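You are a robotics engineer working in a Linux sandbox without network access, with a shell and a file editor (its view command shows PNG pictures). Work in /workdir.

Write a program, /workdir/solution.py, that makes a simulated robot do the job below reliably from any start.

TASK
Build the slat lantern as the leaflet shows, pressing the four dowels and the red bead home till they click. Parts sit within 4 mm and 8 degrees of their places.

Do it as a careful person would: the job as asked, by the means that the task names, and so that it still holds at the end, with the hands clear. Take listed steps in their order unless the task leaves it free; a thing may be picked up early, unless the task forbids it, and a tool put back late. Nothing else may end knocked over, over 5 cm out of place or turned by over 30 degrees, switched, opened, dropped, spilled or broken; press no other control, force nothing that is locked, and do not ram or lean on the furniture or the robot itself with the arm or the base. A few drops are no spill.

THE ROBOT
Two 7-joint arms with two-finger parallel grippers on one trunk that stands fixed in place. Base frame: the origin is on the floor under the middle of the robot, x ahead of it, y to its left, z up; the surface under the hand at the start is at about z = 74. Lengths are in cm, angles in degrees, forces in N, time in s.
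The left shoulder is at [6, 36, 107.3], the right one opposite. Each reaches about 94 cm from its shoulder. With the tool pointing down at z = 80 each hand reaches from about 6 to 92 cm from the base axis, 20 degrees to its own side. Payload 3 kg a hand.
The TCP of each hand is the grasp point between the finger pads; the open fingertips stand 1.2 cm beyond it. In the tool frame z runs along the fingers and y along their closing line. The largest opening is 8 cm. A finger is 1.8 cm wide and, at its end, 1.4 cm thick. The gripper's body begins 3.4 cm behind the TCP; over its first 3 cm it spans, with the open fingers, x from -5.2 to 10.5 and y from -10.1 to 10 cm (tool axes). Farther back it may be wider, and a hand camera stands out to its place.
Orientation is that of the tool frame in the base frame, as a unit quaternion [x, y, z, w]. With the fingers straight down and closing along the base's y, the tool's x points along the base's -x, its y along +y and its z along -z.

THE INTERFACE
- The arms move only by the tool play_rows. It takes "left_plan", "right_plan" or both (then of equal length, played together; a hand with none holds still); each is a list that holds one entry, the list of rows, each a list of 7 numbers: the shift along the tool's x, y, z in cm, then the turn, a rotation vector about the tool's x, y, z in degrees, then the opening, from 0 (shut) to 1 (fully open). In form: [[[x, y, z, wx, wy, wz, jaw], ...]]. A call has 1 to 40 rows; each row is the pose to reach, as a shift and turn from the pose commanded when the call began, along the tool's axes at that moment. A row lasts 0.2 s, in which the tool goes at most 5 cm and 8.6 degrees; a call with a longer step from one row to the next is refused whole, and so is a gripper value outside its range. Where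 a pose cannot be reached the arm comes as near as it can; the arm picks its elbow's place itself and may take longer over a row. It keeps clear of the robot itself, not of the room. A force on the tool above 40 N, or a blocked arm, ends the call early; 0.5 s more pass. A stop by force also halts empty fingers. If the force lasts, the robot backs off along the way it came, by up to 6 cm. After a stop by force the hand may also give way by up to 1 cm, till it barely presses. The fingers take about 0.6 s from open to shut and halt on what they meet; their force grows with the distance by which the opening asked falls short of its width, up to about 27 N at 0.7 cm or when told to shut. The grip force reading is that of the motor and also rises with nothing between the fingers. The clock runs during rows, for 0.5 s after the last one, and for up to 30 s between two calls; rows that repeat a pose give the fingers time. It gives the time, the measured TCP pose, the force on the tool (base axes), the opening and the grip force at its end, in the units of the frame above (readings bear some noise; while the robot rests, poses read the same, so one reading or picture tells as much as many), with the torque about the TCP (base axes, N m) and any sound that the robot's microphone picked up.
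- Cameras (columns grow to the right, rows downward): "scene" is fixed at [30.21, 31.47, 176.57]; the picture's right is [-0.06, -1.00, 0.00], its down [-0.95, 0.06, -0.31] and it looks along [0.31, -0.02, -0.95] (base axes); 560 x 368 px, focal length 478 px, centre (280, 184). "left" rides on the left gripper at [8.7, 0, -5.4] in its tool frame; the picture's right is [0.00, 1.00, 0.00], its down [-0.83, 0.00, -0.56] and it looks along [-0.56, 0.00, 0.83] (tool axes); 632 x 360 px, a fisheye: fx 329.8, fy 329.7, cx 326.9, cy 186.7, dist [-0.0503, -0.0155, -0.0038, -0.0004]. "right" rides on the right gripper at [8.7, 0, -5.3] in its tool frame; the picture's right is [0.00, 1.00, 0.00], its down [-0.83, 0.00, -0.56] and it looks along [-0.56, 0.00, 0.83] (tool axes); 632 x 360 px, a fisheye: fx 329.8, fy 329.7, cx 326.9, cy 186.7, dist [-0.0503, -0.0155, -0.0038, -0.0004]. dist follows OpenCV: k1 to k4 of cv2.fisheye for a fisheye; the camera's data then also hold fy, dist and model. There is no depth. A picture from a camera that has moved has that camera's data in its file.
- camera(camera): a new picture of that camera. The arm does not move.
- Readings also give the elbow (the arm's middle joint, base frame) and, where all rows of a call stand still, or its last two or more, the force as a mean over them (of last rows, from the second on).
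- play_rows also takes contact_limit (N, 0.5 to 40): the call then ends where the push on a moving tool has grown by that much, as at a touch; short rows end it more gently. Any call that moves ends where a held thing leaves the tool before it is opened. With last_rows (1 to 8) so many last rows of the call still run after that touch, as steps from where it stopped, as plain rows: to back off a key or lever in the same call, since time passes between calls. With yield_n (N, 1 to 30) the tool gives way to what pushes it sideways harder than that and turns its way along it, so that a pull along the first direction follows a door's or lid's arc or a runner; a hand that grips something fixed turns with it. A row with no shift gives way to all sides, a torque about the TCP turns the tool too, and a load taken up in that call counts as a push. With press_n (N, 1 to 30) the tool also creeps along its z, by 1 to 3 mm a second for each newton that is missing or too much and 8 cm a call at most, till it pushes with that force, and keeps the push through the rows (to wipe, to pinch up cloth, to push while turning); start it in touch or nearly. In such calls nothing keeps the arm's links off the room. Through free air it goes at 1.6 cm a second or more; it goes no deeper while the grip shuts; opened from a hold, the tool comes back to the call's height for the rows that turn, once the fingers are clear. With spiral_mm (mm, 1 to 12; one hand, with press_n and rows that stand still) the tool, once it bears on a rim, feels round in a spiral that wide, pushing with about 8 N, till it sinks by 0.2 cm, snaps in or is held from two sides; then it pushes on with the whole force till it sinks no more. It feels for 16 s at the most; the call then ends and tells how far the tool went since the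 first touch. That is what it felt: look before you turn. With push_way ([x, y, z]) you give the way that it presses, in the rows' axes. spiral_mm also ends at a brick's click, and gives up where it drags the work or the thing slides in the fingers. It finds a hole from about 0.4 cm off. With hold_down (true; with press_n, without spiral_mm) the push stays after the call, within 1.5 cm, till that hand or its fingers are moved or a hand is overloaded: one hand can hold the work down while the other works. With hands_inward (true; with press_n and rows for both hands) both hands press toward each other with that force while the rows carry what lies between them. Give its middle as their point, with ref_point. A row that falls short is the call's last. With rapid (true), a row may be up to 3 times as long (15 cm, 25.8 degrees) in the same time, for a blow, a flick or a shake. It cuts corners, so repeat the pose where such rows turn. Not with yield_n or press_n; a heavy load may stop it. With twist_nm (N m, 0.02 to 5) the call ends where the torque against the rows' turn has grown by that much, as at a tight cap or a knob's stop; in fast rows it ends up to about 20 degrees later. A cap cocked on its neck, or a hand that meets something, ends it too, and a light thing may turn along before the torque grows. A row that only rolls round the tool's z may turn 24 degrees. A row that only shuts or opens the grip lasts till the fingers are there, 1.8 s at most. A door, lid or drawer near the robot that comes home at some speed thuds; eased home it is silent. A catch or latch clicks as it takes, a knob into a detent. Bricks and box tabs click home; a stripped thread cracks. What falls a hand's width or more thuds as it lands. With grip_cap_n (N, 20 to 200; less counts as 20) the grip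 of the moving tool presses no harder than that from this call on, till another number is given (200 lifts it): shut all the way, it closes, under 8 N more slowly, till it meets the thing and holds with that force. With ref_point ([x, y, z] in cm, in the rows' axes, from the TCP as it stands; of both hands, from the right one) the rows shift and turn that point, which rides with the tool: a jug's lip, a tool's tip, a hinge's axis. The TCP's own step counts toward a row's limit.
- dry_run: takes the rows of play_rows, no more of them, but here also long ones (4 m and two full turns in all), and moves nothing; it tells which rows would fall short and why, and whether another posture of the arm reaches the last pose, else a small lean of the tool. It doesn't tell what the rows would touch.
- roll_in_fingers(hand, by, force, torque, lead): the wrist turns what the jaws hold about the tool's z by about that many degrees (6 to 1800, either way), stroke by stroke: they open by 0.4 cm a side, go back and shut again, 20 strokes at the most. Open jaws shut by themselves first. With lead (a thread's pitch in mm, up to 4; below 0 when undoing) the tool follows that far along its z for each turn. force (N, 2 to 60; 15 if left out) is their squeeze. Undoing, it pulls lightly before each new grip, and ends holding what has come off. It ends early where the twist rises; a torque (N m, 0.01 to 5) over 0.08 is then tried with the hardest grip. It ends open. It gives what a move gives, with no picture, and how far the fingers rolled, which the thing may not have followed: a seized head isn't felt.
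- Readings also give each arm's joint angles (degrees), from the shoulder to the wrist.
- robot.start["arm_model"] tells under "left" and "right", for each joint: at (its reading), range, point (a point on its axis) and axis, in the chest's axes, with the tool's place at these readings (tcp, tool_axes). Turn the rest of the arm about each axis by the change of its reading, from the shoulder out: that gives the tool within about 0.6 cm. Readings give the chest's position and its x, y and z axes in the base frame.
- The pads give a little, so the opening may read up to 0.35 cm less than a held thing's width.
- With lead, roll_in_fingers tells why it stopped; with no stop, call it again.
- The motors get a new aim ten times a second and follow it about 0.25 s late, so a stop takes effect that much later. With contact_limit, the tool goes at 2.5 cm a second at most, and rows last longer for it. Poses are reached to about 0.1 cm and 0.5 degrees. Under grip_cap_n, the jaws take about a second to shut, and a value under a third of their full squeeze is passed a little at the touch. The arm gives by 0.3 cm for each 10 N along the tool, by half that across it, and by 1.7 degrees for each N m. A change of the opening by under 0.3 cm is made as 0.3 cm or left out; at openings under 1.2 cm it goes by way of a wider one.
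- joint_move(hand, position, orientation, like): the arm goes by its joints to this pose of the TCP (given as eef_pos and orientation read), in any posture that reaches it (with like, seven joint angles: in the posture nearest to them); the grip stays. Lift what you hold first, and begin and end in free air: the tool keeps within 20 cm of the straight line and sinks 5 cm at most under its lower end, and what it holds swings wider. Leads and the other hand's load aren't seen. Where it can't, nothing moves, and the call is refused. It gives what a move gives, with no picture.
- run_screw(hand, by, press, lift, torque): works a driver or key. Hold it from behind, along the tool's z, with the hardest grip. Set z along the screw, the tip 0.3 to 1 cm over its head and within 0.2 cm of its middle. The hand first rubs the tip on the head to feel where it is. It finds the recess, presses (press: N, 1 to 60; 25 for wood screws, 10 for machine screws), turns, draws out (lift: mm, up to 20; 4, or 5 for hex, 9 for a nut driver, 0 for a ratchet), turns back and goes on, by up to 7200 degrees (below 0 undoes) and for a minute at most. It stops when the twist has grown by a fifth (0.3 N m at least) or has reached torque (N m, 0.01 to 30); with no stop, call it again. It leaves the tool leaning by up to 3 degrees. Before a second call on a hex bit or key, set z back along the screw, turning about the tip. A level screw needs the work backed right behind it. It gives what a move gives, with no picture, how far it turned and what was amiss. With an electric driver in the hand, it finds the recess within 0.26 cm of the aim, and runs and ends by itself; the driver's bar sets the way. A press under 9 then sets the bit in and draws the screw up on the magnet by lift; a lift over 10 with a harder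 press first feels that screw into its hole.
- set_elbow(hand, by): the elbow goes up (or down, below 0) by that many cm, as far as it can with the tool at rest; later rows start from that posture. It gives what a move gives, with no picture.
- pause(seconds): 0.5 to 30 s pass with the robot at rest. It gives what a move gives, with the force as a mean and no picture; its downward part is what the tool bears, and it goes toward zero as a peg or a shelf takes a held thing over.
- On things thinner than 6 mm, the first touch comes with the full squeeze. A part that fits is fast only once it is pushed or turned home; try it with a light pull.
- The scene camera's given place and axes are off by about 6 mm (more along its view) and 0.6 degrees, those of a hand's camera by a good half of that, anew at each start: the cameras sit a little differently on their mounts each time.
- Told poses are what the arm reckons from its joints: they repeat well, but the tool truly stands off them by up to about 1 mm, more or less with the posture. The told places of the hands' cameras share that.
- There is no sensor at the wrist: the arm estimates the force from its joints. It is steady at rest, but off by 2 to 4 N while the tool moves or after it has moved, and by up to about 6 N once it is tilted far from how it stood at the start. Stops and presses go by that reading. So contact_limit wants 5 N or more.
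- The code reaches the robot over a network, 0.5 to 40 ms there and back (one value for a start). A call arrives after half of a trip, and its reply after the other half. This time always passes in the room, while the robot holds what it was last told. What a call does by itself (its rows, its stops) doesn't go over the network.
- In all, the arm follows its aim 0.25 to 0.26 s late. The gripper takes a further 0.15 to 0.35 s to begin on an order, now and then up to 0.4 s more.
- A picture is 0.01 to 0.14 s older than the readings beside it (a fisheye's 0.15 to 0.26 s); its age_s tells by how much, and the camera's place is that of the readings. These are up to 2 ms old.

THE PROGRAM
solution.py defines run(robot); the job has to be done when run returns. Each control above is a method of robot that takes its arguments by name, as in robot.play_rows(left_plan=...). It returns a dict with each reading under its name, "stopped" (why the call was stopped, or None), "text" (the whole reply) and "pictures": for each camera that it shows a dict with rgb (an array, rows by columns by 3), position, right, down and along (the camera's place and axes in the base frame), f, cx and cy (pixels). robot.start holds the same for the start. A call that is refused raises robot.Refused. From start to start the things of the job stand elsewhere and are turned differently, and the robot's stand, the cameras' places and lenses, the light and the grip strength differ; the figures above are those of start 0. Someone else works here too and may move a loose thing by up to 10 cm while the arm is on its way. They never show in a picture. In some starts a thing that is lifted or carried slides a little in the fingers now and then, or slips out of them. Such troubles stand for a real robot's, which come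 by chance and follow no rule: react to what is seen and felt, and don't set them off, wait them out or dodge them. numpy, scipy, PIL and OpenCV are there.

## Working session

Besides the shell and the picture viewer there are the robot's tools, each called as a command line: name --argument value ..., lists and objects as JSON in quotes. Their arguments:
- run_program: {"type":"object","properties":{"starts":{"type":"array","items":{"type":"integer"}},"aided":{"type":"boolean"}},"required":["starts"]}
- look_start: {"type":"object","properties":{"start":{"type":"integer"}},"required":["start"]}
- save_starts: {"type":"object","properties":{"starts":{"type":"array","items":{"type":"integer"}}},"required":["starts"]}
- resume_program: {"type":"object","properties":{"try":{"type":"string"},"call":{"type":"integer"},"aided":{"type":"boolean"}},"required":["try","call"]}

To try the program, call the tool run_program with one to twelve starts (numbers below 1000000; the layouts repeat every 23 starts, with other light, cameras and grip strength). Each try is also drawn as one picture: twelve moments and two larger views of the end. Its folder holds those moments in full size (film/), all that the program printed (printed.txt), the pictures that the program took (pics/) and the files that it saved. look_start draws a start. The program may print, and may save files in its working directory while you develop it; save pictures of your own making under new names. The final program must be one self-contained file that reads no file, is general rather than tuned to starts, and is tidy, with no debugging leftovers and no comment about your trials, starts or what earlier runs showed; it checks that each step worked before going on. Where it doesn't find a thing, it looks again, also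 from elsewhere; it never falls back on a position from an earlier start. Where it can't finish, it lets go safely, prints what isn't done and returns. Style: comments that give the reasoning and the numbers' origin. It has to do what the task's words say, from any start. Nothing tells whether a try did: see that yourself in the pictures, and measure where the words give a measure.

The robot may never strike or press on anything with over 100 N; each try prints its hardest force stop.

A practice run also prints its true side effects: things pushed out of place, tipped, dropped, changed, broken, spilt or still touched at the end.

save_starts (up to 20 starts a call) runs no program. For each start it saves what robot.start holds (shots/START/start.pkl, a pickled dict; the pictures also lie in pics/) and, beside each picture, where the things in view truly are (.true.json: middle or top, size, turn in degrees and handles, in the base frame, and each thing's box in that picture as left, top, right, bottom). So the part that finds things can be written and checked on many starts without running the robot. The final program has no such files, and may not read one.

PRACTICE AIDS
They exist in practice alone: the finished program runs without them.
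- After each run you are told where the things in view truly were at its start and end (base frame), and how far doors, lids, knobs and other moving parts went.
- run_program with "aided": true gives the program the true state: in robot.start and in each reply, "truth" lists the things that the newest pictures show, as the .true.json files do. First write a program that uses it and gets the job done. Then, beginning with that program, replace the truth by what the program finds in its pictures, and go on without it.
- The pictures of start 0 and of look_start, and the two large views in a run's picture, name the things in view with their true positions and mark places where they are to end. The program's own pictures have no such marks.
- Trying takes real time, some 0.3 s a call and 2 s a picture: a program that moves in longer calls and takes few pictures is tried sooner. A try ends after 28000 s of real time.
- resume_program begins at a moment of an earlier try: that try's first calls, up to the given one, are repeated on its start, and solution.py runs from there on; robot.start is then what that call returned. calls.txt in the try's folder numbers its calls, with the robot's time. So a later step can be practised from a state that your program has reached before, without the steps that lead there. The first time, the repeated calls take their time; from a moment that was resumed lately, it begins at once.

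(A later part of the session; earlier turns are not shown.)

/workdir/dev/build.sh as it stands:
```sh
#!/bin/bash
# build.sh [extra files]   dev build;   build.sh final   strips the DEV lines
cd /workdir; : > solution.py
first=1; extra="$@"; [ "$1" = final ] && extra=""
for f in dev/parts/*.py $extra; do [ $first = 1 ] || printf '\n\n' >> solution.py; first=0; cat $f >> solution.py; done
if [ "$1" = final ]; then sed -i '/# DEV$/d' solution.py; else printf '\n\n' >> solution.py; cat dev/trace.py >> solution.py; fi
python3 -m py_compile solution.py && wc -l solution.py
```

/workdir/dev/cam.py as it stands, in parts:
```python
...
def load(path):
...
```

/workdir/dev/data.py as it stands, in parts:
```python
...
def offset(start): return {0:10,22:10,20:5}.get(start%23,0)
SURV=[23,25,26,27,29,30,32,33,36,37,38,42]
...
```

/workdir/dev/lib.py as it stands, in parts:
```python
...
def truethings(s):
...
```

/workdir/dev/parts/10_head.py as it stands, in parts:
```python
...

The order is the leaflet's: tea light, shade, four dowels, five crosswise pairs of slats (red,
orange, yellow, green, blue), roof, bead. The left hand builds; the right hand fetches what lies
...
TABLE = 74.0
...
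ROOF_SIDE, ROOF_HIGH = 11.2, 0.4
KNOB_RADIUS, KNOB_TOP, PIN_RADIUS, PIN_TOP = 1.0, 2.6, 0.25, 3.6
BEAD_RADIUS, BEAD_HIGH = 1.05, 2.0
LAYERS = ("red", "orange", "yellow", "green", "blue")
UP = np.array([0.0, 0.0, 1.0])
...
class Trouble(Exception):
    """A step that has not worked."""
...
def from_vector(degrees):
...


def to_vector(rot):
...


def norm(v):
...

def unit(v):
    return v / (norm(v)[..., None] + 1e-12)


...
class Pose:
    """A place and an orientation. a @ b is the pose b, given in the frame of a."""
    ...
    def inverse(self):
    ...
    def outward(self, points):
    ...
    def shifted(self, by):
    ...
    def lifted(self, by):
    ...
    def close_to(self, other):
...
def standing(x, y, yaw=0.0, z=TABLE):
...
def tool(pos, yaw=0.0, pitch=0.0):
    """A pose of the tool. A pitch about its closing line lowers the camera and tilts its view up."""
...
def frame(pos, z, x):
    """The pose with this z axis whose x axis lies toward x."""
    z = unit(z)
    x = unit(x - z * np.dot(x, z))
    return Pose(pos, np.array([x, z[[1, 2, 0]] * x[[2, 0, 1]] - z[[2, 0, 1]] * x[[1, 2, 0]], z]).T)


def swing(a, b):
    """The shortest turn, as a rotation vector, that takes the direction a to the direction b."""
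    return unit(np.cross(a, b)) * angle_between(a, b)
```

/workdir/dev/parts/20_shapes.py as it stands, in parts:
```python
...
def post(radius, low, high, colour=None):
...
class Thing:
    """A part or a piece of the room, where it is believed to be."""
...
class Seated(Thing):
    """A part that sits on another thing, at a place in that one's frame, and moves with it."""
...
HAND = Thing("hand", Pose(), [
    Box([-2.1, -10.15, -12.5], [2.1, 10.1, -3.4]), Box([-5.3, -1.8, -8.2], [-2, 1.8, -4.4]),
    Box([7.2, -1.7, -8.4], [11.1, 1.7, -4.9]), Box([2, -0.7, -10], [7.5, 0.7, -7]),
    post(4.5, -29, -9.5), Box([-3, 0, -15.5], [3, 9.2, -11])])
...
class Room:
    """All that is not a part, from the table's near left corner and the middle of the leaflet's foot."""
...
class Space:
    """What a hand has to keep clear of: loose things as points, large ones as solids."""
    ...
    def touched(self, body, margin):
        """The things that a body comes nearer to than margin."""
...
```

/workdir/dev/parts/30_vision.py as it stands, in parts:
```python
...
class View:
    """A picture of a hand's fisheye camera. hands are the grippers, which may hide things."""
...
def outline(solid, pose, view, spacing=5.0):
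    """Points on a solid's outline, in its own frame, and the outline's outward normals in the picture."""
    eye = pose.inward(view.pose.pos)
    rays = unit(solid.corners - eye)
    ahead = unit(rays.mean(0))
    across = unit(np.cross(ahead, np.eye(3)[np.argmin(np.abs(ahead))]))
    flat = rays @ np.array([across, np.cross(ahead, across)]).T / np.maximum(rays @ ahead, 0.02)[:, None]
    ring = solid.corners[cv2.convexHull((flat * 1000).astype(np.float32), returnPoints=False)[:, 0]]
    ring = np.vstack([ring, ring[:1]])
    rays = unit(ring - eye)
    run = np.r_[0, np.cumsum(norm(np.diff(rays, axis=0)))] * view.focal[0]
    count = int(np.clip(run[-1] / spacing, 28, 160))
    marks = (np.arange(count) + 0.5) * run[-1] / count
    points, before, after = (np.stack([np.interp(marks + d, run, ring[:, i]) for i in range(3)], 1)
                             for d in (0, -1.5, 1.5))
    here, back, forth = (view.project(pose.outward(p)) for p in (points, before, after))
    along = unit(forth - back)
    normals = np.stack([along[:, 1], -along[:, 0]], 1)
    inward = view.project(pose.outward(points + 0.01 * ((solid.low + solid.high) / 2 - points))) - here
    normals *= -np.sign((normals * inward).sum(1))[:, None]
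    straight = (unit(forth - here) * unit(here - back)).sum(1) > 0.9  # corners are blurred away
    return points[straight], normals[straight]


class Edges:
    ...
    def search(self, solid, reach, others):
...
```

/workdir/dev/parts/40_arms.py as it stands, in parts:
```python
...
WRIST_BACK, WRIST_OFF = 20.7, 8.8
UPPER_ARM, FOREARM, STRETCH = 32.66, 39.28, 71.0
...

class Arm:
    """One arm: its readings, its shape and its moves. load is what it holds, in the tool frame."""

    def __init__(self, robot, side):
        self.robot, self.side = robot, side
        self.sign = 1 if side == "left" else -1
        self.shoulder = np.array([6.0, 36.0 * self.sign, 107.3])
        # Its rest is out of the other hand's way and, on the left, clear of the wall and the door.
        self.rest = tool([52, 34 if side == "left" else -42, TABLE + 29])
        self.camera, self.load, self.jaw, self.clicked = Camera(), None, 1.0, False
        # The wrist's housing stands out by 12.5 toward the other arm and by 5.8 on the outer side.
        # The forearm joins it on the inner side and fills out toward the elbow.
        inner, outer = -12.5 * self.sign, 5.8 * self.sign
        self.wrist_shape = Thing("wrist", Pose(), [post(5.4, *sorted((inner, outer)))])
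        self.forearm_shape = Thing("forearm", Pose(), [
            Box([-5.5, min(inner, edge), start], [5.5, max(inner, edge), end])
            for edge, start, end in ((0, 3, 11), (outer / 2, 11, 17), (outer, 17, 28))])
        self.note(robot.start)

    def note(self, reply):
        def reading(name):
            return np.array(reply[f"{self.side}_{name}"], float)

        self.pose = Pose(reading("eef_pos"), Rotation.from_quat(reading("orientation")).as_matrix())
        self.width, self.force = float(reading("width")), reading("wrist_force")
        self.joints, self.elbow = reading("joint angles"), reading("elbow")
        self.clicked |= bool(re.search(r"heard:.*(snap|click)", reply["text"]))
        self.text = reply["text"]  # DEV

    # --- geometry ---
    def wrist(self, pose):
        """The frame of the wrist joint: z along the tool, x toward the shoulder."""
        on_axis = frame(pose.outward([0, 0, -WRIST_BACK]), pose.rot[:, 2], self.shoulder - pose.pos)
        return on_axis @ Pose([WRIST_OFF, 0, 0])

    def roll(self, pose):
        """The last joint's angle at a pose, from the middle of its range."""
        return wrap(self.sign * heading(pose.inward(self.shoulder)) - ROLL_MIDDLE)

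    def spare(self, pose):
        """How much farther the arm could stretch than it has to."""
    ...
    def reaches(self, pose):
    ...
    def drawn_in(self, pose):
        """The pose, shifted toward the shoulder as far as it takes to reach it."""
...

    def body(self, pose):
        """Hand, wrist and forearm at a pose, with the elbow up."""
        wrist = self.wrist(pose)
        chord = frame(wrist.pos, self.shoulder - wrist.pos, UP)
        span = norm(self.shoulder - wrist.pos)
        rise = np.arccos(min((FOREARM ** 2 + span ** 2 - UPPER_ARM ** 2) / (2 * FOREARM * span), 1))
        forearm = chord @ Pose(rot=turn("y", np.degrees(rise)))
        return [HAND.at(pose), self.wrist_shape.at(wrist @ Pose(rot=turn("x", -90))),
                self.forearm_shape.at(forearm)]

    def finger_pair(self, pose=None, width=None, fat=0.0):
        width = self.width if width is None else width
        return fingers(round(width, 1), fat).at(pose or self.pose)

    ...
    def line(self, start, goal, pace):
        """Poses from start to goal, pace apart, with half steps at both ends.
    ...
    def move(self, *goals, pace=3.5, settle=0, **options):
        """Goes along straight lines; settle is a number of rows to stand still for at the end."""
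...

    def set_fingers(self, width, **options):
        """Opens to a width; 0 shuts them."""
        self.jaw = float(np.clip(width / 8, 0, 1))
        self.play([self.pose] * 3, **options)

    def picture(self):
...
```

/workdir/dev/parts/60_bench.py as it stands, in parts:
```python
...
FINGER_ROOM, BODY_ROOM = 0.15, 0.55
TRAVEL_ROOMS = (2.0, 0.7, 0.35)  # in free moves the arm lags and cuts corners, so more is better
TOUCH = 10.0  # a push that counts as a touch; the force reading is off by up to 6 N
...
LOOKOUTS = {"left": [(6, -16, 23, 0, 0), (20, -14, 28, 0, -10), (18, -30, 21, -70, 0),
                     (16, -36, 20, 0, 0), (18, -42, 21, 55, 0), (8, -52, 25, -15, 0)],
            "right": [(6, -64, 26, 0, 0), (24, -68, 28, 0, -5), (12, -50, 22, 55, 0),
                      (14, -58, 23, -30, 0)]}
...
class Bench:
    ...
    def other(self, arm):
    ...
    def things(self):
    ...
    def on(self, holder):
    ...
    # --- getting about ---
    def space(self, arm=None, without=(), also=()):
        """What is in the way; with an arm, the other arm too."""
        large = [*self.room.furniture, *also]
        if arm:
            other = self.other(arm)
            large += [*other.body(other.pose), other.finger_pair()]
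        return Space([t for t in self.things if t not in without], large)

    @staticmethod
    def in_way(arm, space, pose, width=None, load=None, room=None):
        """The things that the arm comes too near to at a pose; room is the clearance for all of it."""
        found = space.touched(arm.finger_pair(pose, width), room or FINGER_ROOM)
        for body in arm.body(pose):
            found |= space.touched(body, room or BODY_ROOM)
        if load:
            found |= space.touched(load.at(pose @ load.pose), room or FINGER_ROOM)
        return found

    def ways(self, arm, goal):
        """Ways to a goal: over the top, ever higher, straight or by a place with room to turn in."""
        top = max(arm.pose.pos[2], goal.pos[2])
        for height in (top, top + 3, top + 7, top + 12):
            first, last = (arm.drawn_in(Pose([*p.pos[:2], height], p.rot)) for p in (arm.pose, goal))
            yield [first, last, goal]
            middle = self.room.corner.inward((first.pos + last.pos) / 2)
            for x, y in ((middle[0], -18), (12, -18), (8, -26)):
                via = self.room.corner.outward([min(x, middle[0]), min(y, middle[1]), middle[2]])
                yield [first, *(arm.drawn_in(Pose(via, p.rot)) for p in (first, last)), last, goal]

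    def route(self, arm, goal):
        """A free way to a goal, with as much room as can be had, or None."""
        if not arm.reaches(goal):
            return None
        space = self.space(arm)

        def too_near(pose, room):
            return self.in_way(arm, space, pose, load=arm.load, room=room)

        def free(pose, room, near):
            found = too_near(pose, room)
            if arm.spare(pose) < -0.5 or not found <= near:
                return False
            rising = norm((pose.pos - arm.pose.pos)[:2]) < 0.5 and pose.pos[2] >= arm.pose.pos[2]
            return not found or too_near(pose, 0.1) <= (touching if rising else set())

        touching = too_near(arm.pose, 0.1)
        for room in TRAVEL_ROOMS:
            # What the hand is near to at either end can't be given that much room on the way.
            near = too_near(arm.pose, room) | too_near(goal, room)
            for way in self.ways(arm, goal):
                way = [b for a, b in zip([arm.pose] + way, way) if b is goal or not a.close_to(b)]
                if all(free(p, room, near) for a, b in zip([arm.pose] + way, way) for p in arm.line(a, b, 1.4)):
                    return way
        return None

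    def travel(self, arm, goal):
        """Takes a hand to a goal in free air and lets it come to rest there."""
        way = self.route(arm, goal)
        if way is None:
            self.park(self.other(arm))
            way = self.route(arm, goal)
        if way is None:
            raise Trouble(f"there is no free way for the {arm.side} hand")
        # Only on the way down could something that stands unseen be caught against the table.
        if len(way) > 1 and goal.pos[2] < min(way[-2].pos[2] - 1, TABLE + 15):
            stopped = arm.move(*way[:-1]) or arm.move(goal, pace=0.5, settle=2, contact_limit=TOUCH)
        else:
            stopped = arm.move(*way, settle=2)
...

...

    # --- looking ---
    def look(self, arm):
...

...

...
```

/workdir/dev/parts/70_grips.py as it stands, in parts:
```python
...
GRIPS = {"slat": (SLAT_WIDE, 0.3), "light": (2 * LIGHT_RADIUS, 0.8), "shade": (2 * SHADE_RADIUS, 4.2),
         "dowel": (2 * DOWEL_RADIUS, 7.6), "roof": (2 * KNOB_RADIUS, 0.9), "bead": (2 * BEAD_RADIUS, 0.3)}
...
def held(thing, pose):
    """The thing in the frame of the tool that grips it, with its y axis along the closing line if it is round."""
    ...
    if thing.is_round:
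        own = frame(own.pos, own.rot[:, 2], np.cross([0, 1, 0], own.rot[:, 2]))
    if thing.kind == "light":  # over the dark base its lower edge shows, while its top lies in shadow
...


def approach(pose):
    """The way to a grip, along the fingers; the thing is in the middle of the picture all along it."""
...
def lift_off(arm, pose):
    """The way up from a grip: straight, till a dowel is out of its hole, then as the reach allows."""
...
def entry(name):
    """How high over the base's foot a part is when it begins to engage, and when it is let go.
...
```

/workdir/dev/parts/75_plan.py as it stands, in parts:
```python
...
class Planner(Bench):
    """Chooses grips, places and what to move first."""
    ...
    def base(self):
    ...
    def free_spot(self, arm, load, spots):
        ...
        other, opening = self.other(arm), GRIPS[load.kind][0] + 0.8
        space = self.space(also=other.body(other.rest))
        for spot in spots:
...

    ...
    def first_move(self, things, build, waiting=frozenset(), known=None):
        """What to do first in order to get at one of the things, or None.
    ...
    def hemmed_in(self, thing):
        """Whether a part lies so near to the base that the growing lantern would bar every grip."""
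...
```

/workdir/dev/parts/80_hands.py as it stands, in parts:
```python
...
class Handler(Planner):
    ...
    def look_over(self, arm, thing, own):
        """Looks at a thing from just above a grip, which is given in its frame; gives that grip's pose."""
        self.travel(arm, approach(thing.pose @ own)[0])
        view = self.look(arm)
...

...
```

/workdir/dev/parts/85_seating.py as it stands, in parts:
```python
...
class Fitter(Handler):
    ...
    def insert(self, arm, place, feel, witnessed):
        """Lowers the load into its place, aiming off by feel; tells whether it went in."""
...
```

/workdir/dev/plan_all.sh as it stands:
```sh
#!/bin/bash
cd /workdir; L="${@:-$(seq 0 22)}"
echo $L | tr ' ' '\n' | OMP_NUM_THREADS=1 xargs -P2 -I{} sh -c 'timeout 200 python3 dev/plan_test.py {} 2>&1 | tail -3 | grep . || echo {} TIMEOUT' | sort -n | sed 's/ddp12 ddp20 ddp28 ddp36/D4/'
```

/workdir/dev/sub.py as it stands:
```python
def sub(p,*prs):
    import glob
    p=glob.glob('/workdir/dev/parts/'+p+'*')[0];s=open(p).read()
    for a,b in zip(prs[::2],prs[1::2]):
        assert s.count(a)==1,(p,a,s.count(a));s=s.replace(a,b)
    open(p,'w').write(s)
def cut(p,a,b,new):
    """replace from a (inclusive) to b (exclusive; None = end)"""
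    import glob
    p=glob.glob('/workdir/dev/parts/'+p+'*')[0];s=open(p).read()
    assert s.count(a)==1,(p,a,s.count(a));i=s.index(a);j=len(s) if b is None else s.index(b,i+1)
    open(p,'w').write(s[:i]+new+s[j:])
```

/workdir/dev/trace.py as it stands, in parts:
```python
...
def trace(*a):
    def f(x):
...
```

```bash
cd /workdir && cat > /tmp/ik.py <<'E'
import sys; sys.path.insert(0,'/workdir/dev')
from lib import *
import ast
from scipy.optimize import least_squares
class R: pass
r=R();r.start=pickle.load(open('/workdir/shots/9/start.pkl','rb'));A=Arm(r,'left');M=r.start['arm_model']['left']
at=np.array(M['at']);pts=np.array(M['point'])+[0,0,107.3];axs=unit(np.array(M['axis']));T0=Pose(np.array(M['tcp'])+[0,0,107.3],np.array(M['tool_axes']).T)
def fk(q):
    P=Pose();o=[];a=[]
    for i in range(7):
        o.append(P.outward(pts[i]));a.append(P.rot@axs[i]);Rr=from_vector(axs[i]*(q[i]-at[i]));P=P@Pose(pts[i]-Rr@pts[i],Rr)
    return P@T0,np.array(o),np.array(a)
def parse(run):
    out=[]
    for blk in re.split(r'\n(?=\[\d+\] )',open(f'/workdir/runs/{run}/replies.txt').read()):
        if 'play_rows' not in blk.split('\n')[0]: continue
        g=lambda k:np.array(ast.literal_eval(re.search(k+r': (.*)',blk).group(1)))
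        out.append((blk.split('\n')[0],Pose(g('left_eef_pos'),Rotation.from_quat(g('left_orientation')).as_matrix()),g('left_joint angles'),g('left_elbow'),'stopped' in blk))
    return out
D=[]
for run in ('017_start9','017_start10'):
    L=parse(run);D+=[(a,b) for a,b in zip(L,L[1:]) if np.abs(a[2]-b[2]).max()>3 and not b[4]]
if __name__=='__main__':
  e=np.array([np.r_[fk(b[2])[0].pos-b[1].pos,fk(b[2])[1][3]-b[3]] for a,b in D]);print(len(D),e.mean(0),e.std(0))
  def sim(a,b,W=np.ones(7),k=0,q0=None):
    q=a[2].copy();off=fk(q)[0].pos-a[1].pos
    for p in A.line(a[1],b[1],3.5)+[b[1]]:
        P,o,ax=fk(q);J=np.vstack([np.cross(ax,P.pos-o).T*np.pi/180,ax.T]);er=np.r_[p.pos+off-P.pos,to_vector(p.rot@P.rot.T)]
        Ji=(J/W).T@np.linalg.inv((J/W)@J.T);dq=Ji@er
        if k: dq+=k*(np.eye(7)-Ji@J)@(q0-q)
        q=q+dq
    return q
  rows=[]
  for a,b in D:
    q=sim(a,b);rows.append((b[0][:6],b[2][6]-a[2][6],norm(b[1].pos-a[1].pos),a[2][2],b[2][2],q[2],fk(q)[1][3][1]-fk(b[2])[1][3][1]))
  er=np.array([x[-1] for x in rows]);print('elbow y err',er.mean(),er.std(),np.abs(er).max())
  for x in sorted(rows,key=lambda x:-abs(x[-1]))[:25]: print(x[0],np.round(x[1:],1))
  for x in [x for x in rows if abs(x[1])<8][:30]: print(x[0],np.round(x[1:],1))
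E
python3 /tmp/ik.py
```

```text
285 [ 0.004  0.     0.009 -0.007  0.003  0.005] [0.03  0.042 0.041 0.032 0.033 0.034]
elbow y err 0.003731266070700338 0.21257524587074164 2.155204078434764
[331]  [-77.3  25.1 -33.8 -39.7 -26.5  -2.2]
[291]  [ 82.9  14.3   8.2  -9.  -13.6  -1.1]
[50] p [147.5  14.4  29.9  16.   12.9  -0.7]
[383]  [-89.1  13.5  12.7  26.5  29.1   0.7]
[158]  [-34.   19.7  -8.6  17.8  22.1   0.7]
[227]  [-141.1   17.9   -9.8   21.7   23.8    0.5]
[34] p [ 3.2 17.1  9.3  8.   6.1 -0.5]
[298]  [-54.9  31.4   4.9  23.4  25.3   0.5]
[238]  [ 2.2  9.2 13.1 13.  11.5 -0.5]
[243]  [36.5 24.6  7.3  8.6  6.3 -0.4]
[380]  [ 2.6  6.5 11.5 10.4  9.2 -0.4]
[338]  [53.9 48.2  6.7 14.2 10.8 -0.4]
[292]  [ 2.9 19.7  4.5  5.5  3.7 -0.4]
[308]  [ 2.   9.  10.7 10.5  9.1 -0.4]
[254]  [ 0.5  7.9 -1.7  0.5 -1.4 -0.4]
[205]  [ 2.3 19.6  3.4  4.3  2.7 -0.4]
[51] p [ 1.3  3.9 11.7 12.6 11.  -0.4]
[401]  [-0.3 15.   5.9  7.1  4.9 -0.4]
[352]  [-18.1  20.5  12.4  10.1  11.5   0.4]
[243]  [-66.6  23.8  12.6  27.9  29.7   0.3]
[223]  [ 1.8  9.  13.4 12.8 11.7 -0.3]
[228]  [10.5 15.6 12.  15.7 14.4 -0.3]
[429]  [ 0.9  6.5 13.1 16.1 13.9 -0.3]
[211]  [-54.3  34.1   3.9  20.4  21.9   0.3]
[276]  [57.2  6.3 18.4 11.4  9.7 -0.3]
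[6] pl [ 0.  15.   7.5  6.   6.4  0.1]
[27] p [ 0.7 42.2 -0.7 10.8 11.2  0.1]
[28] p [ 0.8 19.8 10.8  9.6  9.9  0. ]
[31] p [-0.2  6.5  9.7  8.9  9.  -0. ]
[33] p [0.1 5.  8.9 9.3 9.3 0. ]
[34] p [ 3.2 17.1  9.3  8.   6.1 -0.5]
[40] p [-0.4  6.4  7.7  8.3  8.4  0. ]
[47] p [ 4.3  6.6 31.7 24.9 25.   0.1]
[49] p [-3.7  5.  24.9 29.9 29.9  0. ]
[52] p [ 0.3  9.1 13.6 11.9 12.2  0.1]
[57] p [-0.6  6.4 11.6 12.2 12.4  0. ]
[62] p [ 3.3  6.6 13.2  9.9 10.1  0. ]
[64] p [-2.5  5.  10.5 13.  13.1  0. ]
[65] p [ 3.8 21.  13.  10.1 10.4  0. ]
[70] p [-0.6  6.5  9.7 10.3 10.5  0. ]
[73] p [-1.9 14.9 10.3 12.3 12.7  0.1]
[75] p [-0.4  6.5 12.3 11.2 11.3  0. ]
[77] p [-0.2  5.  11.2 11.6 11.8  0. ]
[78] p [ 6.4 10.8 11.6  8.3  8.6  0.1]
[90] p [0.1 6.  7.1 7.5 7.6 0.1]
[92] p [-4.6  3.3  7.5  8.9  9.1 -0. ]
[94] p [1.3 4.5 8.9 8.2 8.3 0.1]
[97] p [-0.7  4.3  8.2  8.6  8.7 -0.1]
[101]  [-1.4 14.1  8.6 10.5 10.6  0. ]
[103]  [-0.2  6.5 10.5  9.4  9.6  0.1]
[105]  [-0.3  5.   9.4  9.9 10.1  0. ]
[106]  [-1.5 24.5  9.9  7.3  7.7  0.1]
[107]  [1.4 9.2 7.3 5.3 5.4 0. ]
[116]  [-0.5  6.5  5.9  7.   7.1  0.1]
[120]  [ 4.5 26.3  7.   8.2  8.5  0.1]
```

```bash
cd /workdir && cat > /tmp/ik2.py <<'E'
exec(open('/tmp/ik.py').read().split("if __name__")[0])
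for tag,q in (('151*',[-31.9,18.1,25.4,126.3,-11.3,36.0,3.1]),('179*',[-18.1,29.9,9.6,123.6,-10.1,27.4,2.5]),('266*',[-19.0,28.8,10.3,126.8,-11.4,25.4,0.9]),('177',[-23.3,26.7,15,124.8,-14,29.9,5.5]),('264',[-24.3,25,15.7,128.2,-14.2,28.3,3.4]),('45',[-22.4,37,31.7,116.6,-46.3,25.5,-139.4]),('154',[-23.3,31.8,28.7,83.4,-14.4,79.1,6.9]),('295',[-12.1,33.5,3.9,125.8,-5.7,20.8,-3.2]),('208',[-11.1,34.9,3.1,122.5,-4.6,22.7,-1])):
    P,o,a=fk(np.array(q,float));print(tag,'elbow',o[3].round(1),'ax4',a[3].round(2),'ymax',[(o[3][1]+L*a[3][1]+r*np.sqrt(1-a[3][1]**2)).round(1) for L,r in((12,3),(12,6))],'wrist',o[5].round(1),'ax5',a[4].round(2),'ax6',a[5].round(2))
E
python3 /tmp/ik2.py; ls runs/017_start10/film runs/017_start10/pics | grep -v json | tr '\n' ' ' | cut -c1-600; grep "^15[01] \|^179 " runs/017_start10/calls.txt; grep -c . runs/017_start10/calls.txt
```

```text
151* elbow [ 22.2  41.9 135. ] ax4 [-0.13  0.98 -0.13] ymax [np.float64(54.3), np.float64(54.8)] wrist [ 52.2  42.5 109.7] ax5 [-0.61  0.03  0.79] ax6 [ 0.02  1.   -0.01]
179* elbow [ 28.1  41.8 130.6] ax4 [-0.17  0.98 -0.08] ymax [np.float64(54.1), np.float64(54.7)] wrist [ 52.9  43.5 100.2] ax5 [-0.46 -0.    0.89] ax6 [-0.01  1.   -0.  ]
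266* elbow [ 27.6  41.9 131.1] ax4 [-0.17  0.98 -0.09] ymax [np.float64(54.2), np.float64(54.8)] wrist [51.3 43.3 99.8] ax5 [-0.43  0.    0.9 ] ax6 [ 0.01  1.   -0.  ]
177 elbow [ 26.4  42.5 132. ] ax4 [-0.17  0.98 -0.12] ymax [np.float64(54.8), np.float64(55.4)] wrist [ 52.6  43.5 102.7] ax5 [-0.5   0.02  0.87] ax6 [0.04 1.   0.  ]
264 elbow [ 25.6  42.4 132.6] ax4 [-0.17  0.98 -0.11] ymax [np.float64(54.8), np.float64(55.4)] wrist [ 51.   43.4 102.6] ax5 [-0.47  0.02  0.88] ax6 [0.04 1.   0.  ]
45 elbow [ 30.4  41.4 128.3] ax4 [ 0.06  0.95 -0.32] ymax [np.float64(53.7), np.float64(54.7)] wrist [ 56.5  30.5 101. ] ax5 [-0.49  0.31  0.82] ax6 [0.67 0.73 0.13]
154 elbow [ 28.5  41.4 130.3] ax4 [ 0.03  0.97 -0.25] ymax [np.float64(53.7), np.float64(54.5)] wrist [ 67.1  38.6 123.9] ax5 [-0.92  0.12  0.36] ax6 [ 0.12  0.99 -0.02]
295 elbow [ 29.9  40.5 129.1] ax4 [-0.15  0.99 -0.04] ymax [np.float64(52.9), np.float64(53.3)] wrist [51.1 42.6 96.2] ax5 [-0.36 -0.02  0.93] ax6 [-0.06  1.   -0.  ]
208 elbow [ 30.5  40.3 128.5] ax4 [-0.15  0.99 -0.03] ymax [np.float64(52.7), np.float64(53.1)] wrist [52.8 42.7 96.3] ax5 [-0.38 -0.03  0.92] ax6 [-0.08  1.   -0.  ]
runs/017_start10/film: 00_0s.png 01_30s.png 02_87s.png 03_113s.png 04_146s.png 05_199s.png 06_250s.png 07_317s.png 08_395s.png 09_497s.png 10_619s.png 11_735s.png  runs/017_start10/pics: 000_left.png 000_right.png 000_scene.png 003_left.png 006_left.png 008_left.png 011_left.png 013_left.png 016_left.png 018_left.png 022_right.png 025_right.png 027_right.png 030_right.png 038_left.png 046_left.png 052_left.png 056_left.png 062_left.png 068_left.png 072_left.png 082_left.png 083_right.png 088_left.png 089_right.png 094_left.png 100_left.png 105_left.png 115_left.png 116_right.png 123_left.png 1
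150 348.4 s play_rows
151 351.9 s play_rows
179 411.9 s play_rows
331
```

View /workdir/runs/017_start10/film.png

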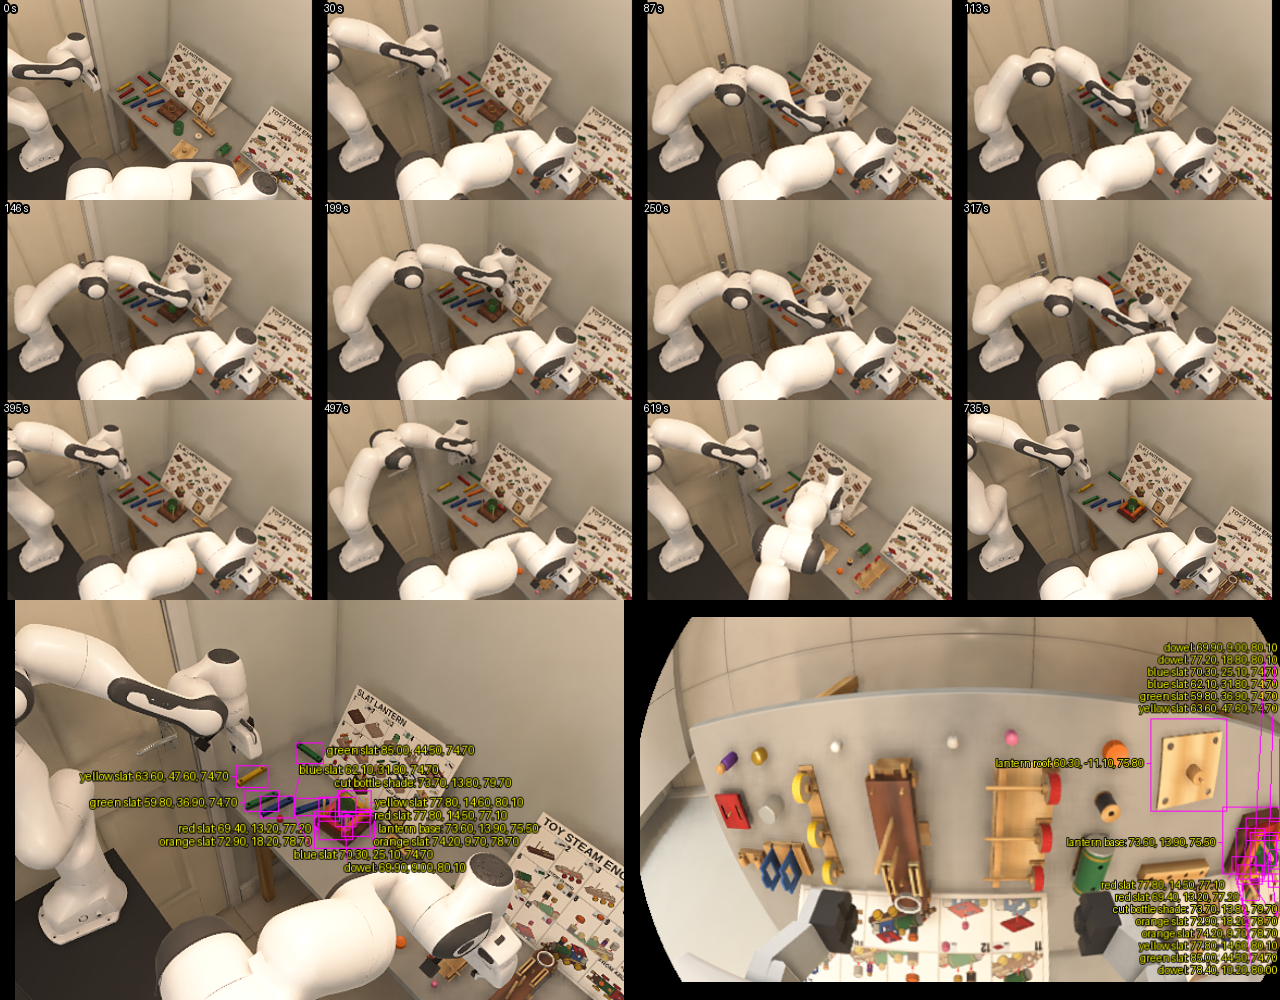

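```bash
cd /workdir && python3 - <<'E'
import sys;sys.path.insert(0,'/workdir/dev')
from sub import sub,cut
sub('10','KNOB_RADIUS, KNOB_TOP, PIN_RADIUS, PIN_TOP = 1.0,','KNOB_RADIUS, KNOB_TOP, PIN_RADIUS, PIN_TOP = 1.2,',
'''def unit(v):''','''def cross(a, b):
    return a[..., [1, 2, 0]] * b[..., [2, 0, 1]] - a[..., [2, 0, 1]] * b[..., [1, 2, 0]]


def unit(v):''','z[[1, 2, 0]] * x[[2, 0, 1]] - z[[2, 0, 1]] * x[[1, 2, 0]]','cross(z, x)','unit(np.cross(a, b))','unit(cross(a, b))')
sub('30','np.cross(ahead, np.eye(3)','cross(ahead, np.eye(3)','np.cross(ahead, across)','cross(ahead, across)')
sub('70','np.cross([0, 1, 0], own.rot[:, 2])','cross(np.array([0, 1, 0]), own.rot[:, 2])')
sub('40','''class Arm:''','''class Linkage:
    """An arm's joints, from its given model, in order to tell beforehand where its elbow will go."""

    def __init__(self, start, side):
        model = start["arm_model"][side]
        chest = Pose(start["chest position"], np.array(start["chest axes"]).T)
        self.zero, self.limits = np.array(model["at"]), np.array(model["range"])
        self.points, self.axes = chest.outward(model["point"]), unit(np.array(model["axis"]) @ chest.rot.T)
        self.tool = chest @ Pose(model["tcp"], np.array(model["tool_axes"]).T)

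    def chain(self, joints):
        """The tool's pose, and a point and the direction of each joint's axis."""
        link, points, axes = Pose(), [], []
        for point, axis, angle in zip(self.points, self.axes, joints - self.zero):
            points.append(link.outward(point))
            axes.append(link.rot @ axis)
            rot = from_vector(axis * angle)
            link = link @ Pose(point - rot @ point, rot)
        return link @ self.tool, np.array(points), np.array(axes)

    def follow(self, joints, pose, elbow_shift=0.0):
        """The joints after a step to a pose near by, with the elbow shifted along y on top of that.

        The robot takes the least change of the joints that gets it there, so that its elbow swings
        out by up to 10 cm as the hand turns; this tells the elbow's place to about 0.3 cm.
        """
        now, points, axes = self.chain(joints)
        rates = np.vstack([np.radians(cross(axes, now.pos - points)).T, axes.T])
        step = np.linalg.pinv(rates) @ np.r_[pose.pos - now.pos, to_vector(pose.rot @ now.rot.T)]
        if elbow_shift:
            idle = np.linalg.svd(rates)[2][-1]  # the way to move that leaves the tool where it is
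            step += idle * elbow_shift / (np.radians(cross(axes[:3], points[3] - points[:3]))[:, 1] @ idle[:3])
        return joints + step

    def allows(self, joints):
        return ((joints > self.limits[:, 0] + 3) & (joints < self.limits[:, 1] - 3)).all()


class Arm:''',
'''        self.note(robot.start)
''','''        # The elbow's housing stands out by 13 on the outer side; it is given 2.5 to spare.
        self.elbow_shape = Thing("elbow", Pose(), [post(7, *sorted((0, 15.5 * self.sign)))])
        self.linkage = Linkage(robot.start, side)
        self.note(robot.start)
''','''self.joints, self.elbow = reading("joint angles"), reading("elbow")
''','''self.joints = reading("joint angles")
        self.elbow = reading("elbow")  # DEV
''')
cut('40','    def wrist(self','    def roll(self','')
cut('40','    def body(self','    def finger_pair','''    def usual_posture(self, pose):
        """Wrist and elbow at a pose, with the elbow up, and turned inward if the hand is far out."""
        toward = self.shoulder - [0, 15 * self.sign * (pose.pos[1] * self.sign > 40), 0]
        wrist = frame(pose.outward([0, 0, -WRIST_BACK]), pose.rot[:, 2], toward - pose.pos).outward([WRIST_OFF, 0, 0])
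        span = norm(self.shoulder - wrist)
        rise = np.arccos(min((FOREARM ** 2 + span ** 2 - UPPER_ARM ** 2) / (2 * FOREARM * span), 1))
        return wrist, frame(wrist, toward - wrist, UP).outward(FOREARM * np.array([np.sin(rise), 0, np.cos(rise)]))

    def limbs(self, pose, joints=None):
        """Wrist and forearm at a pose; where the joints are known, the elbow as well."""
        if joints is None:
            (wrist, elbow), known = self.usual_posture(pose), []
        else:
            _, points, axes = self.linkage.chain(joints)
            wrist, elbow = points[5], points[3]
            hinge = axes[3] * np.sign(self.linkage.axes[3, 1])
            known = [self.elbow_shape.at(frame(elbow, hinge, UP))]
        across = cross(pose.rot[:, 2], wrist - pose.pos)
        return [self.wrist_shape.at(frame(wrist, across, pose.rot[:, 2])),
                self.forearm_shape.at(frame(wrist, elbow - wrist, cross(across, elbow - wrist))), *known]

    def body(self):
        """The whole arm as it stands."""
        return [self.finger_pair(fat=0.3), HAND.at(self.pose), *self.limbs(self.pose, self.joints)]

''')
sub('40','''    def set_fingers(''','''    def take_posture(self, joints):
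        """Swings the elbow round while the hand stays where it is."""
        try:
            reply = self.robot.joint_move(
                hand=self.side, position=self.pose.pos.tolist(), like=joints.tolist(),
                orientation=Rotation.from_matrix(self.pose.rot).as_quat().tolist())
        except self.robot.Refused as refusal:
            return str(refusal)
        self.note(reply)
        trace("posture", self.joints, self.joints - joints, self.elbow)  # DEV
        return reply["stopped"]

    def set_fingers(''')
cut('60','    def space(self','    def ways(self','''    def space(self, arm=None, without=(), also=()):
        """What is in the way; with an arm, the other arm too."""
        large = [*self.room.furniture, *also, *(self.other(arm).body() if arm else ())]
        return Space([t for t in self.things if t not in without], large)

    @staticmethod
    def in_way(arm, space, pose, width=None, load=None, room=None, limbs=True):
        """The things that the arm comes too near to at a pose; room is the clearance for all of it."""
        found = space.touched(arm.finger_pair(pose, width), room or FINGER_ROOM)
        for body in (HAND.at(pose), *(arm.limbs(pose) if limbs else ())):
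            found |= space.touched(body, room or BODY_ROOM)
        if load:
            found |= space.touched(load.at(pose @ load.pose), room or FINGER_ROOM)
        return found

''')
cut('60','    def route(self','    # --- looking','''    @staticmethod
    def with_elbow(arm, space, way, then):
        """The way, with a swing of the elbow put in where the limbs need one to stay clear; or None.

        then are the poses that follow on it. A swing is given by the joints' angles at its end.
        """
        def clear(joints):
            pose = arm.linkage.chain(joints)[0]
            near = [space.touched(limb, BODY_ROOM) for limb in arm.limbs(pose, joints)]
            return arm.linkage.allows(joints) and near

        def run_through(joints, poses):
            """The joints at each of the poses, as far as the limbs stay clear."""
            found = [joints]
            for a, b in zip(poses, poses[1:]):
                for pose in arm.line(a, b, 2.5):
                    joints = arm.linkage.follow(joints, pose)
                    if not fits(joints):
                        return found
                found.append(joints)
            return found

        def fits(joints):
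            near = clear(joints)
            return near and all(now <= before for now, before in zip(near, at_first))

        at_first = clear(arm.joints) or [set()] * 3
        poses = [arm.pose, *way, *then]
        plain = run_through(arm.joints, poses)
        if len(plain) == len(poses):
            return way
        for i, start in list(enumerate(plain[:len(way) + 1]))[::-1]:
            joints = start
            for shift in range(1, 15):
                joints = arm.linkage.follow(arm.linkage.follow(joints, poses[i], -arm.sign), poses[i])
                # The joints go straight to their new angles, and the hand strays meanwhile.
                strayed = arm.linkage.chain((start + joints) / 2)[0]
                if norm(strayed.pos - poses[i].pos) > 2.0 or not fits(joints):
                    break
                if shift % 3 == 2 and len(run_through(joints, poses[i:])) == len(poses) - i:
                    if not any(Bench.in_way(arm, space, p, load=arm.load, room=1.0, limbs=False)
                               for p in (poses[i], strayed)):
                        return [*way[:i], joints, *way[i:]]
        return None

    def route(self, arm, goal, then=()):
        """A free way to a goal, with as much room as can be had, or None."""
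        if not arm.reaches(goal):
            return None
        space = self.space(arm)

        def too_near(pose, room):
            return self.in_way(arm, space, pose, load=arm.load, room=room, limbs=False)

        def free(pose, room, near):
            found = too_near(pose, room)
            if arm.spare(pose) < -0.5 or not found <= near:
                return False
            rising = norm((pose.pos - arm.pose.pos)[:2]) < 0.5 and pose.pos[2] >= arm.pose.pos[2]
            return not found or too_near(pose, 0.1) <= (touching if rising else set())

        touching, ways = too_near(arm.pose, 0.1), list(self.ways(arm, goal))
        for room in TRAVEL_ROOMS:
            # What the hand is near to at either end can't be given that much room on the way.
            near = too_near(arm.pose, room) | too_near(goal, room)
            for whole in list(ways):
                way = [b for a, b in zip([arm.pose] + whole, whole) if b is goal or not a.close_to(b)]
                if all(free(p, room, near) for a, b in zip([arm.pose] + way, way) for p in arm.line(a, b, 1.4)):
                    way = self.with_elbow(arm, space, way, then)
                    if way:
                        return way
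                    ways.remove(whole)
        return None

    @staticmethod
    def go(arm, way):
        """Follows a way and comes to rest; gives the reason of a stop, or None."""
        for i, step in enumerate(way):
            if not isinstance(step, Pose):
                return (way[:i] and Bench.go(arm, way[:i])) or arm.take_posture(step) or (
                    way[i + 1:] and Bench.go(arm, way[i + 1:])) or None
        # Only on the way down could something that stands unseen be caught against the table.
        if way[-1].pos[2] < min([arm.pose, *way][-2].pos[2] - 1, TABLE + 15):
            return arm.move(*way[:-1]) or arm.move(way[-1], pace=0.5, settle=2, contact_limit=TOUCH)
        return arm.move(*way, settle=2)

    def travel(self, arm, goal, then=()):
        """Takes a hand to a goal in free air, in a posture from which it can go on through then."""
        way = self.route(arm, goal, then)
        if way is None:
            self.park(self.other(arm))
            way = self.route(arm, goal, then)
        if way is None:
            raise Trouble(f"there is no free way for the {arm.side} hand")
        stopped = self.go(arm, way)
        trace("travel", arm.side, len(way), stopped, arm.pose.pos, arm.joints, arm.elbow)  # DEV
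        if stopped:
            raise Trouble(f"the {arm.side} hand was stopped on its way ({stopped})")
        if not arm.pose.close_to(goal):
            raise Trouble(f"the {arm.side} hand fell short of its goal")

    def park(self, arm):
        """Takes a hand out of the other one's way, to the front of its own shoulder."""
        way = None if arm.pose.close_to(arm.rest) else self.route(arm, arm.rest)
        if way:
            self.go(arm, way)

''')
sub('60','''        other = self.other(arm)
        hands = [arm.finger_pair(fat=0.15), other.finger_pair(fat=0.3), *other.body(other.pose)]
        return View(arm.picture(), arm.camera, hands)''','''        return View(arm.picture(), arm.camera, [arm.finger_pair(fat=0.15), *self.other(arm).body()])''')
sub('75','other.body(other.rest)','[HAND.at(other.rest), *other.limbs(other.rest)]')
sub('80','self.travel(arm, approach(thing.pose @ own)[0])','self.travel(arm, approach(thing.pose @ own)[0], then=[thing.pose @ own])')
E
cat > dev/plan_test.py <<'E'
import sys,time; sys.path.insert(0,'/workdir/dev')
from lib import *
class R: pass
LEAF={3:(84,19.2),14:(84,17.3)}
def walk(arm,way,pace=2.5):
    n=0
    for st in way:
        if isinstance(st,Pose):
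            for p in arm.line(arm.pose,st,pace)+[st]: arm.joints=arm.linkage.follow(arm.joints,p)
            arm.pose=st
        else: arm.joints=st;n+=1
    return n
def setup(s):
    r=R();r.start=pickle.load(open(f'/workdir/shots/{s}/start.pkl','rb'))
    P=Planner(r);o=offset(s);f=LEAF.get(s,(83.4,16))
    P.room=Room(standing(51.95,51.75+o),standing(f[0],f[1]+o))
    P.loose=[t for t in truethings(s) if t.name!='dowel'];rack=Thing('rack',standing(79.5,-6.5+o,90));P.loose.append(rack)
    P.seated=[Seated('dowel',rack,Pose([k*4,0,.4])) for k in(-1.5,-.5,.5,1.5)]
    for c in SURV:
        if c%23==s: P.loose+=[Thing(n,Pose(p,r)) for n,p,r in pickle.load(open(f'/workdir/dev/cal/cal{c}.pkl','rb'))[1] if n=='bead']
    walk(P.right,[P.right.rest]);walk(P.left,[tool([56,22,105],0,8)])
    for arm in (P.left,P.right):
        for x,y,z,yaw,pitch in LOOKOUTS[arm.side]:
            if go(P,arm,arm.drawn_in(P.room.corner@tool([x,y,z],yaw,pitch)))=='!': print('no lookout',arm.side,x,y)
        go(P,arm,arm.rest)
    return P
def go(P,arm,goal,then=()):
    w=P.route(arm,goal,then)
    if not w: walk(arm,[goal]);return '!'
    return '~'*walk(arm,w)
def act(P,things,build,log):
    o=P.first_move(things,build)
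    if o is None: log.append(f'NONE({things[0].name}@{[tuple(t.pose.pos[:2].round(1).tolist()) for t in things]})');raise Trouble
    t=o.thing;A=o.arm;tag=f'{t.name[0]+t.name.split()[-1][0]}{"R" if A is P.right else ""}'+(f'p{o.grip.pitch}' if o.grip.pitch else '')+(f'o{o.grip.offset}' if o.grip.offset else '')
    B=P.other(A)
    if not B.pose.close_to(B.rest): tag+=go(P,B,B.rest).replace('!','!park')
    A.width=o.grip.opening
    tag+=go(P,A,approach(o.grip.pose)[0],[o.grip.pose]).replace('!','!route');walk(A,[o.grip.pose])
    if o.action=='slide':
        e=o.grip.pose.shifted(o.goal);walk(A,[e,approach(e)[0]])
        t.pose=t.pose.shifted(o.goal);log.append(f'SLIDE{o.goal[:2].round().astype(int)}:{tag}');return False
    load=held(t,o.grip.pose);A.width=GRIPS[t.kind][0]
    (P.loose if t in P.loose else P.seated).remove(t)
    walk(A,lift_off(A,o.grip.pose));A.load=load
    try:
        if o.action=='shift':
            p=o.goal;e=p@load.pose.inverse()
            tag+=go(P,A,e.lifted(3)).replace('!','!carry');walk(A,[e,approach(e)[0]])
            t.pose=p;P.loose.append(t);log.append('SHIFT:'+tag);return False
        pl=o.goal;e=P.base.pose@pl@load.pose.inverse()
        tag+=go(P,A,e.lifted(entry(t.name)[0]+0.8-pl.pos[2])).replace('!','!carry');e=e.lifted(entry(t.name)[1]-pl.pos[2]);walk(A,[e,A.drawn_in(approach(e)[0])])
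        P.seated.append(Seated(t.name,P.base,pl));log.append(tag if tag[2:] else '.');return True
    finally: A.load=None
if __name__=='__main__':
  for s in [int(a) for a in sys.argv[1:]]:
    t0=time.time();P=setup(s);log=[]
    for name in ['tea light','shade']+['dowel']*4+[c+' slat' for c in LAYERS for _ in(0,1)]+['roof','bead']:
        try:
            for k in range(8*(name=='shade')):
                H=[t for t in P.loose if P.hemmed_in(t)]
                if not H: break
                log.append('hem')
                try: act(P,H,False,log)
                except Trouble: break
            for k in range(12):
                T=[t for t in P.things if t.name==name and t not in P.on(P.base)]
                if not T or act(P,T,True,log): break
            else: log.append('LOOP');break
        except Trouble:
            if name not in('tea light','green slat'): break
            P.loose.remove(T[0])
    print(s,f'{time.time()-t0:.0f}s',' '.join(log),flush=True)
E
python3 -c "
import pickle;d=pickle.load(open('shots/9/start.pkl','rb'));print(d['arm_model']['right']);print([k for k in d])"; time dev/plan_all.sh 9 10
```

```text
{'at': [-24.07, -15.67, -2.87, 148.48, -1.06, 47.18, -26.13], 'range': [[-164.0, 164.0], [-99.0, 99.0], [-164.0, 164.0], [6.0, 174.0], [-164.0, 164.0], [-33.0, 179.0], [-209.0, 119.0]], 'point': [[6.0, -36.0, 0.0], [6.0, -36.0, 0.0], [-1.8, -32.52, 30.42], [5.28, -36.13, 32.65], [35.54, -51.13, 12.6], [35.54, -51.13, 12.6], [43.44, -55.01, 1.9]], 'axis': [[0.0, 0.0, 1.0], [0.4079, 0.913, 0.0], [-0.2467, 0.1102, 0.9628], [0.4514, 0.8922, 0.0135], [0.6586, -0.3229, -0.6797], [0.4402, 0.8979, 0.0], [0.0, 0.0, -1.0]], 'slides': [False, False, False, False, False, False, False], 'tcp': [43.44, -55.01, -8.1], 'tool_axes': [[-1.0, -0.0002, 0.0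], [-0.0002, 1.0, 0.0], [0.0, 0.0, -1.0]]}
['stopped', 'text', 'time_s', 'left_eef_pos', 'left_orientation', 'left_wrist_force', 'left_ft_torque', 'left_width', 'left_finger_force', 'left_joint angles', 'left_elbow', 'right_eef_pos', 'right_orientation', 'right_wrist_force', 'right_ft_torque', 'right_width', 'right_finger_force', 'right_joint angles', 'right_elbow', 'chest position', 'chest axes', 'pictures', 'arm_model']
9 12s . hem SLIDE[-9  0]:bs . D4 rs~ SLIDE[ 0 -5]:rs . . . . . . SLIDE[-1 -1]:gso4.7 SHIFT:gsp4o4 . . . .
10 9s tlp12 . D4 rs~ . . oso2 . SLIDE[ 0 -6]:yso-2~ . . SLIDE[-1  0]:gsp8 gsp-4 . bsp28o-2~ .
real	0m12.665s
user	0m21.564s
sys	0m0.089s
```

```bash
cd /workdir && dev/build.sh; dev/plan_all.sh | grep -E "!|NONE|LOOP|TIME|SLIDE[^:]*:[a-zR]*p|look" | cut -c1-220
```

```text
1989 solution.py
0 13s NONE(tea light@[(88.0, -1.6)]) hem SHIFT:os hem SHIFT:os . . ddp4 ddp12 ddp12 . SLIDE[-5 -5]:rs . . . . SLIDE[ 0 -5]:ys . . gsp20~ . . .
6 15s SHIFT:tlRp4 . hem SHIFT:bso1 SHIFT:ssRp36 ss!park D4 rs~ SHIFT:gs SLIDE[ 0 -3]:rs . . osp12o-2 . SLIDE[ 0 -5]:ys . . . . . .
10 9s tlp12 . D4 rs~ . . oso2 . SLIDE[ 0 -6]:yso-2~ . . SLIDE[-1  0]:gsp8 gsp-4 . bsp28o-2~ .
13 17s . hem SHIFT:bs hem SHIFT:os . D4 rs~ SLIDE[ 0 -5]:rs . . . . SLIDE[ 0 -5]:yso2 . . NONE(green slat@[(87.8, 45.2)]) . . .
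16 23s . hem SHIFT:bs hem SHIFT:os hem SHIFT:os . D4 rs~!carry SLIDE[ 0 -4]:rs!route rs!route!carry os!route!carry os!route!carry ys!route!carry SLIDE[ 0 -4]:ys!route ys!route!carry gs!route!carry gsp28o1!route!carry bs!
18 18s . hem SHIFT:bs . D4 rs~ SHIFT:gs SLIDE[-6 -6]:rsp24 rs~ . . . SLIDE[ 0 -5]:ys . . . . . .
22 13s tlp12 hem SHIFT:bs . . ddp4 ddp12 ddp12 . . . SHIFT:gs SLIDE[-9  0]:osp16o4.7 osp12o1 . SLIDE[ 0 -5]:ys . . . . . .
```

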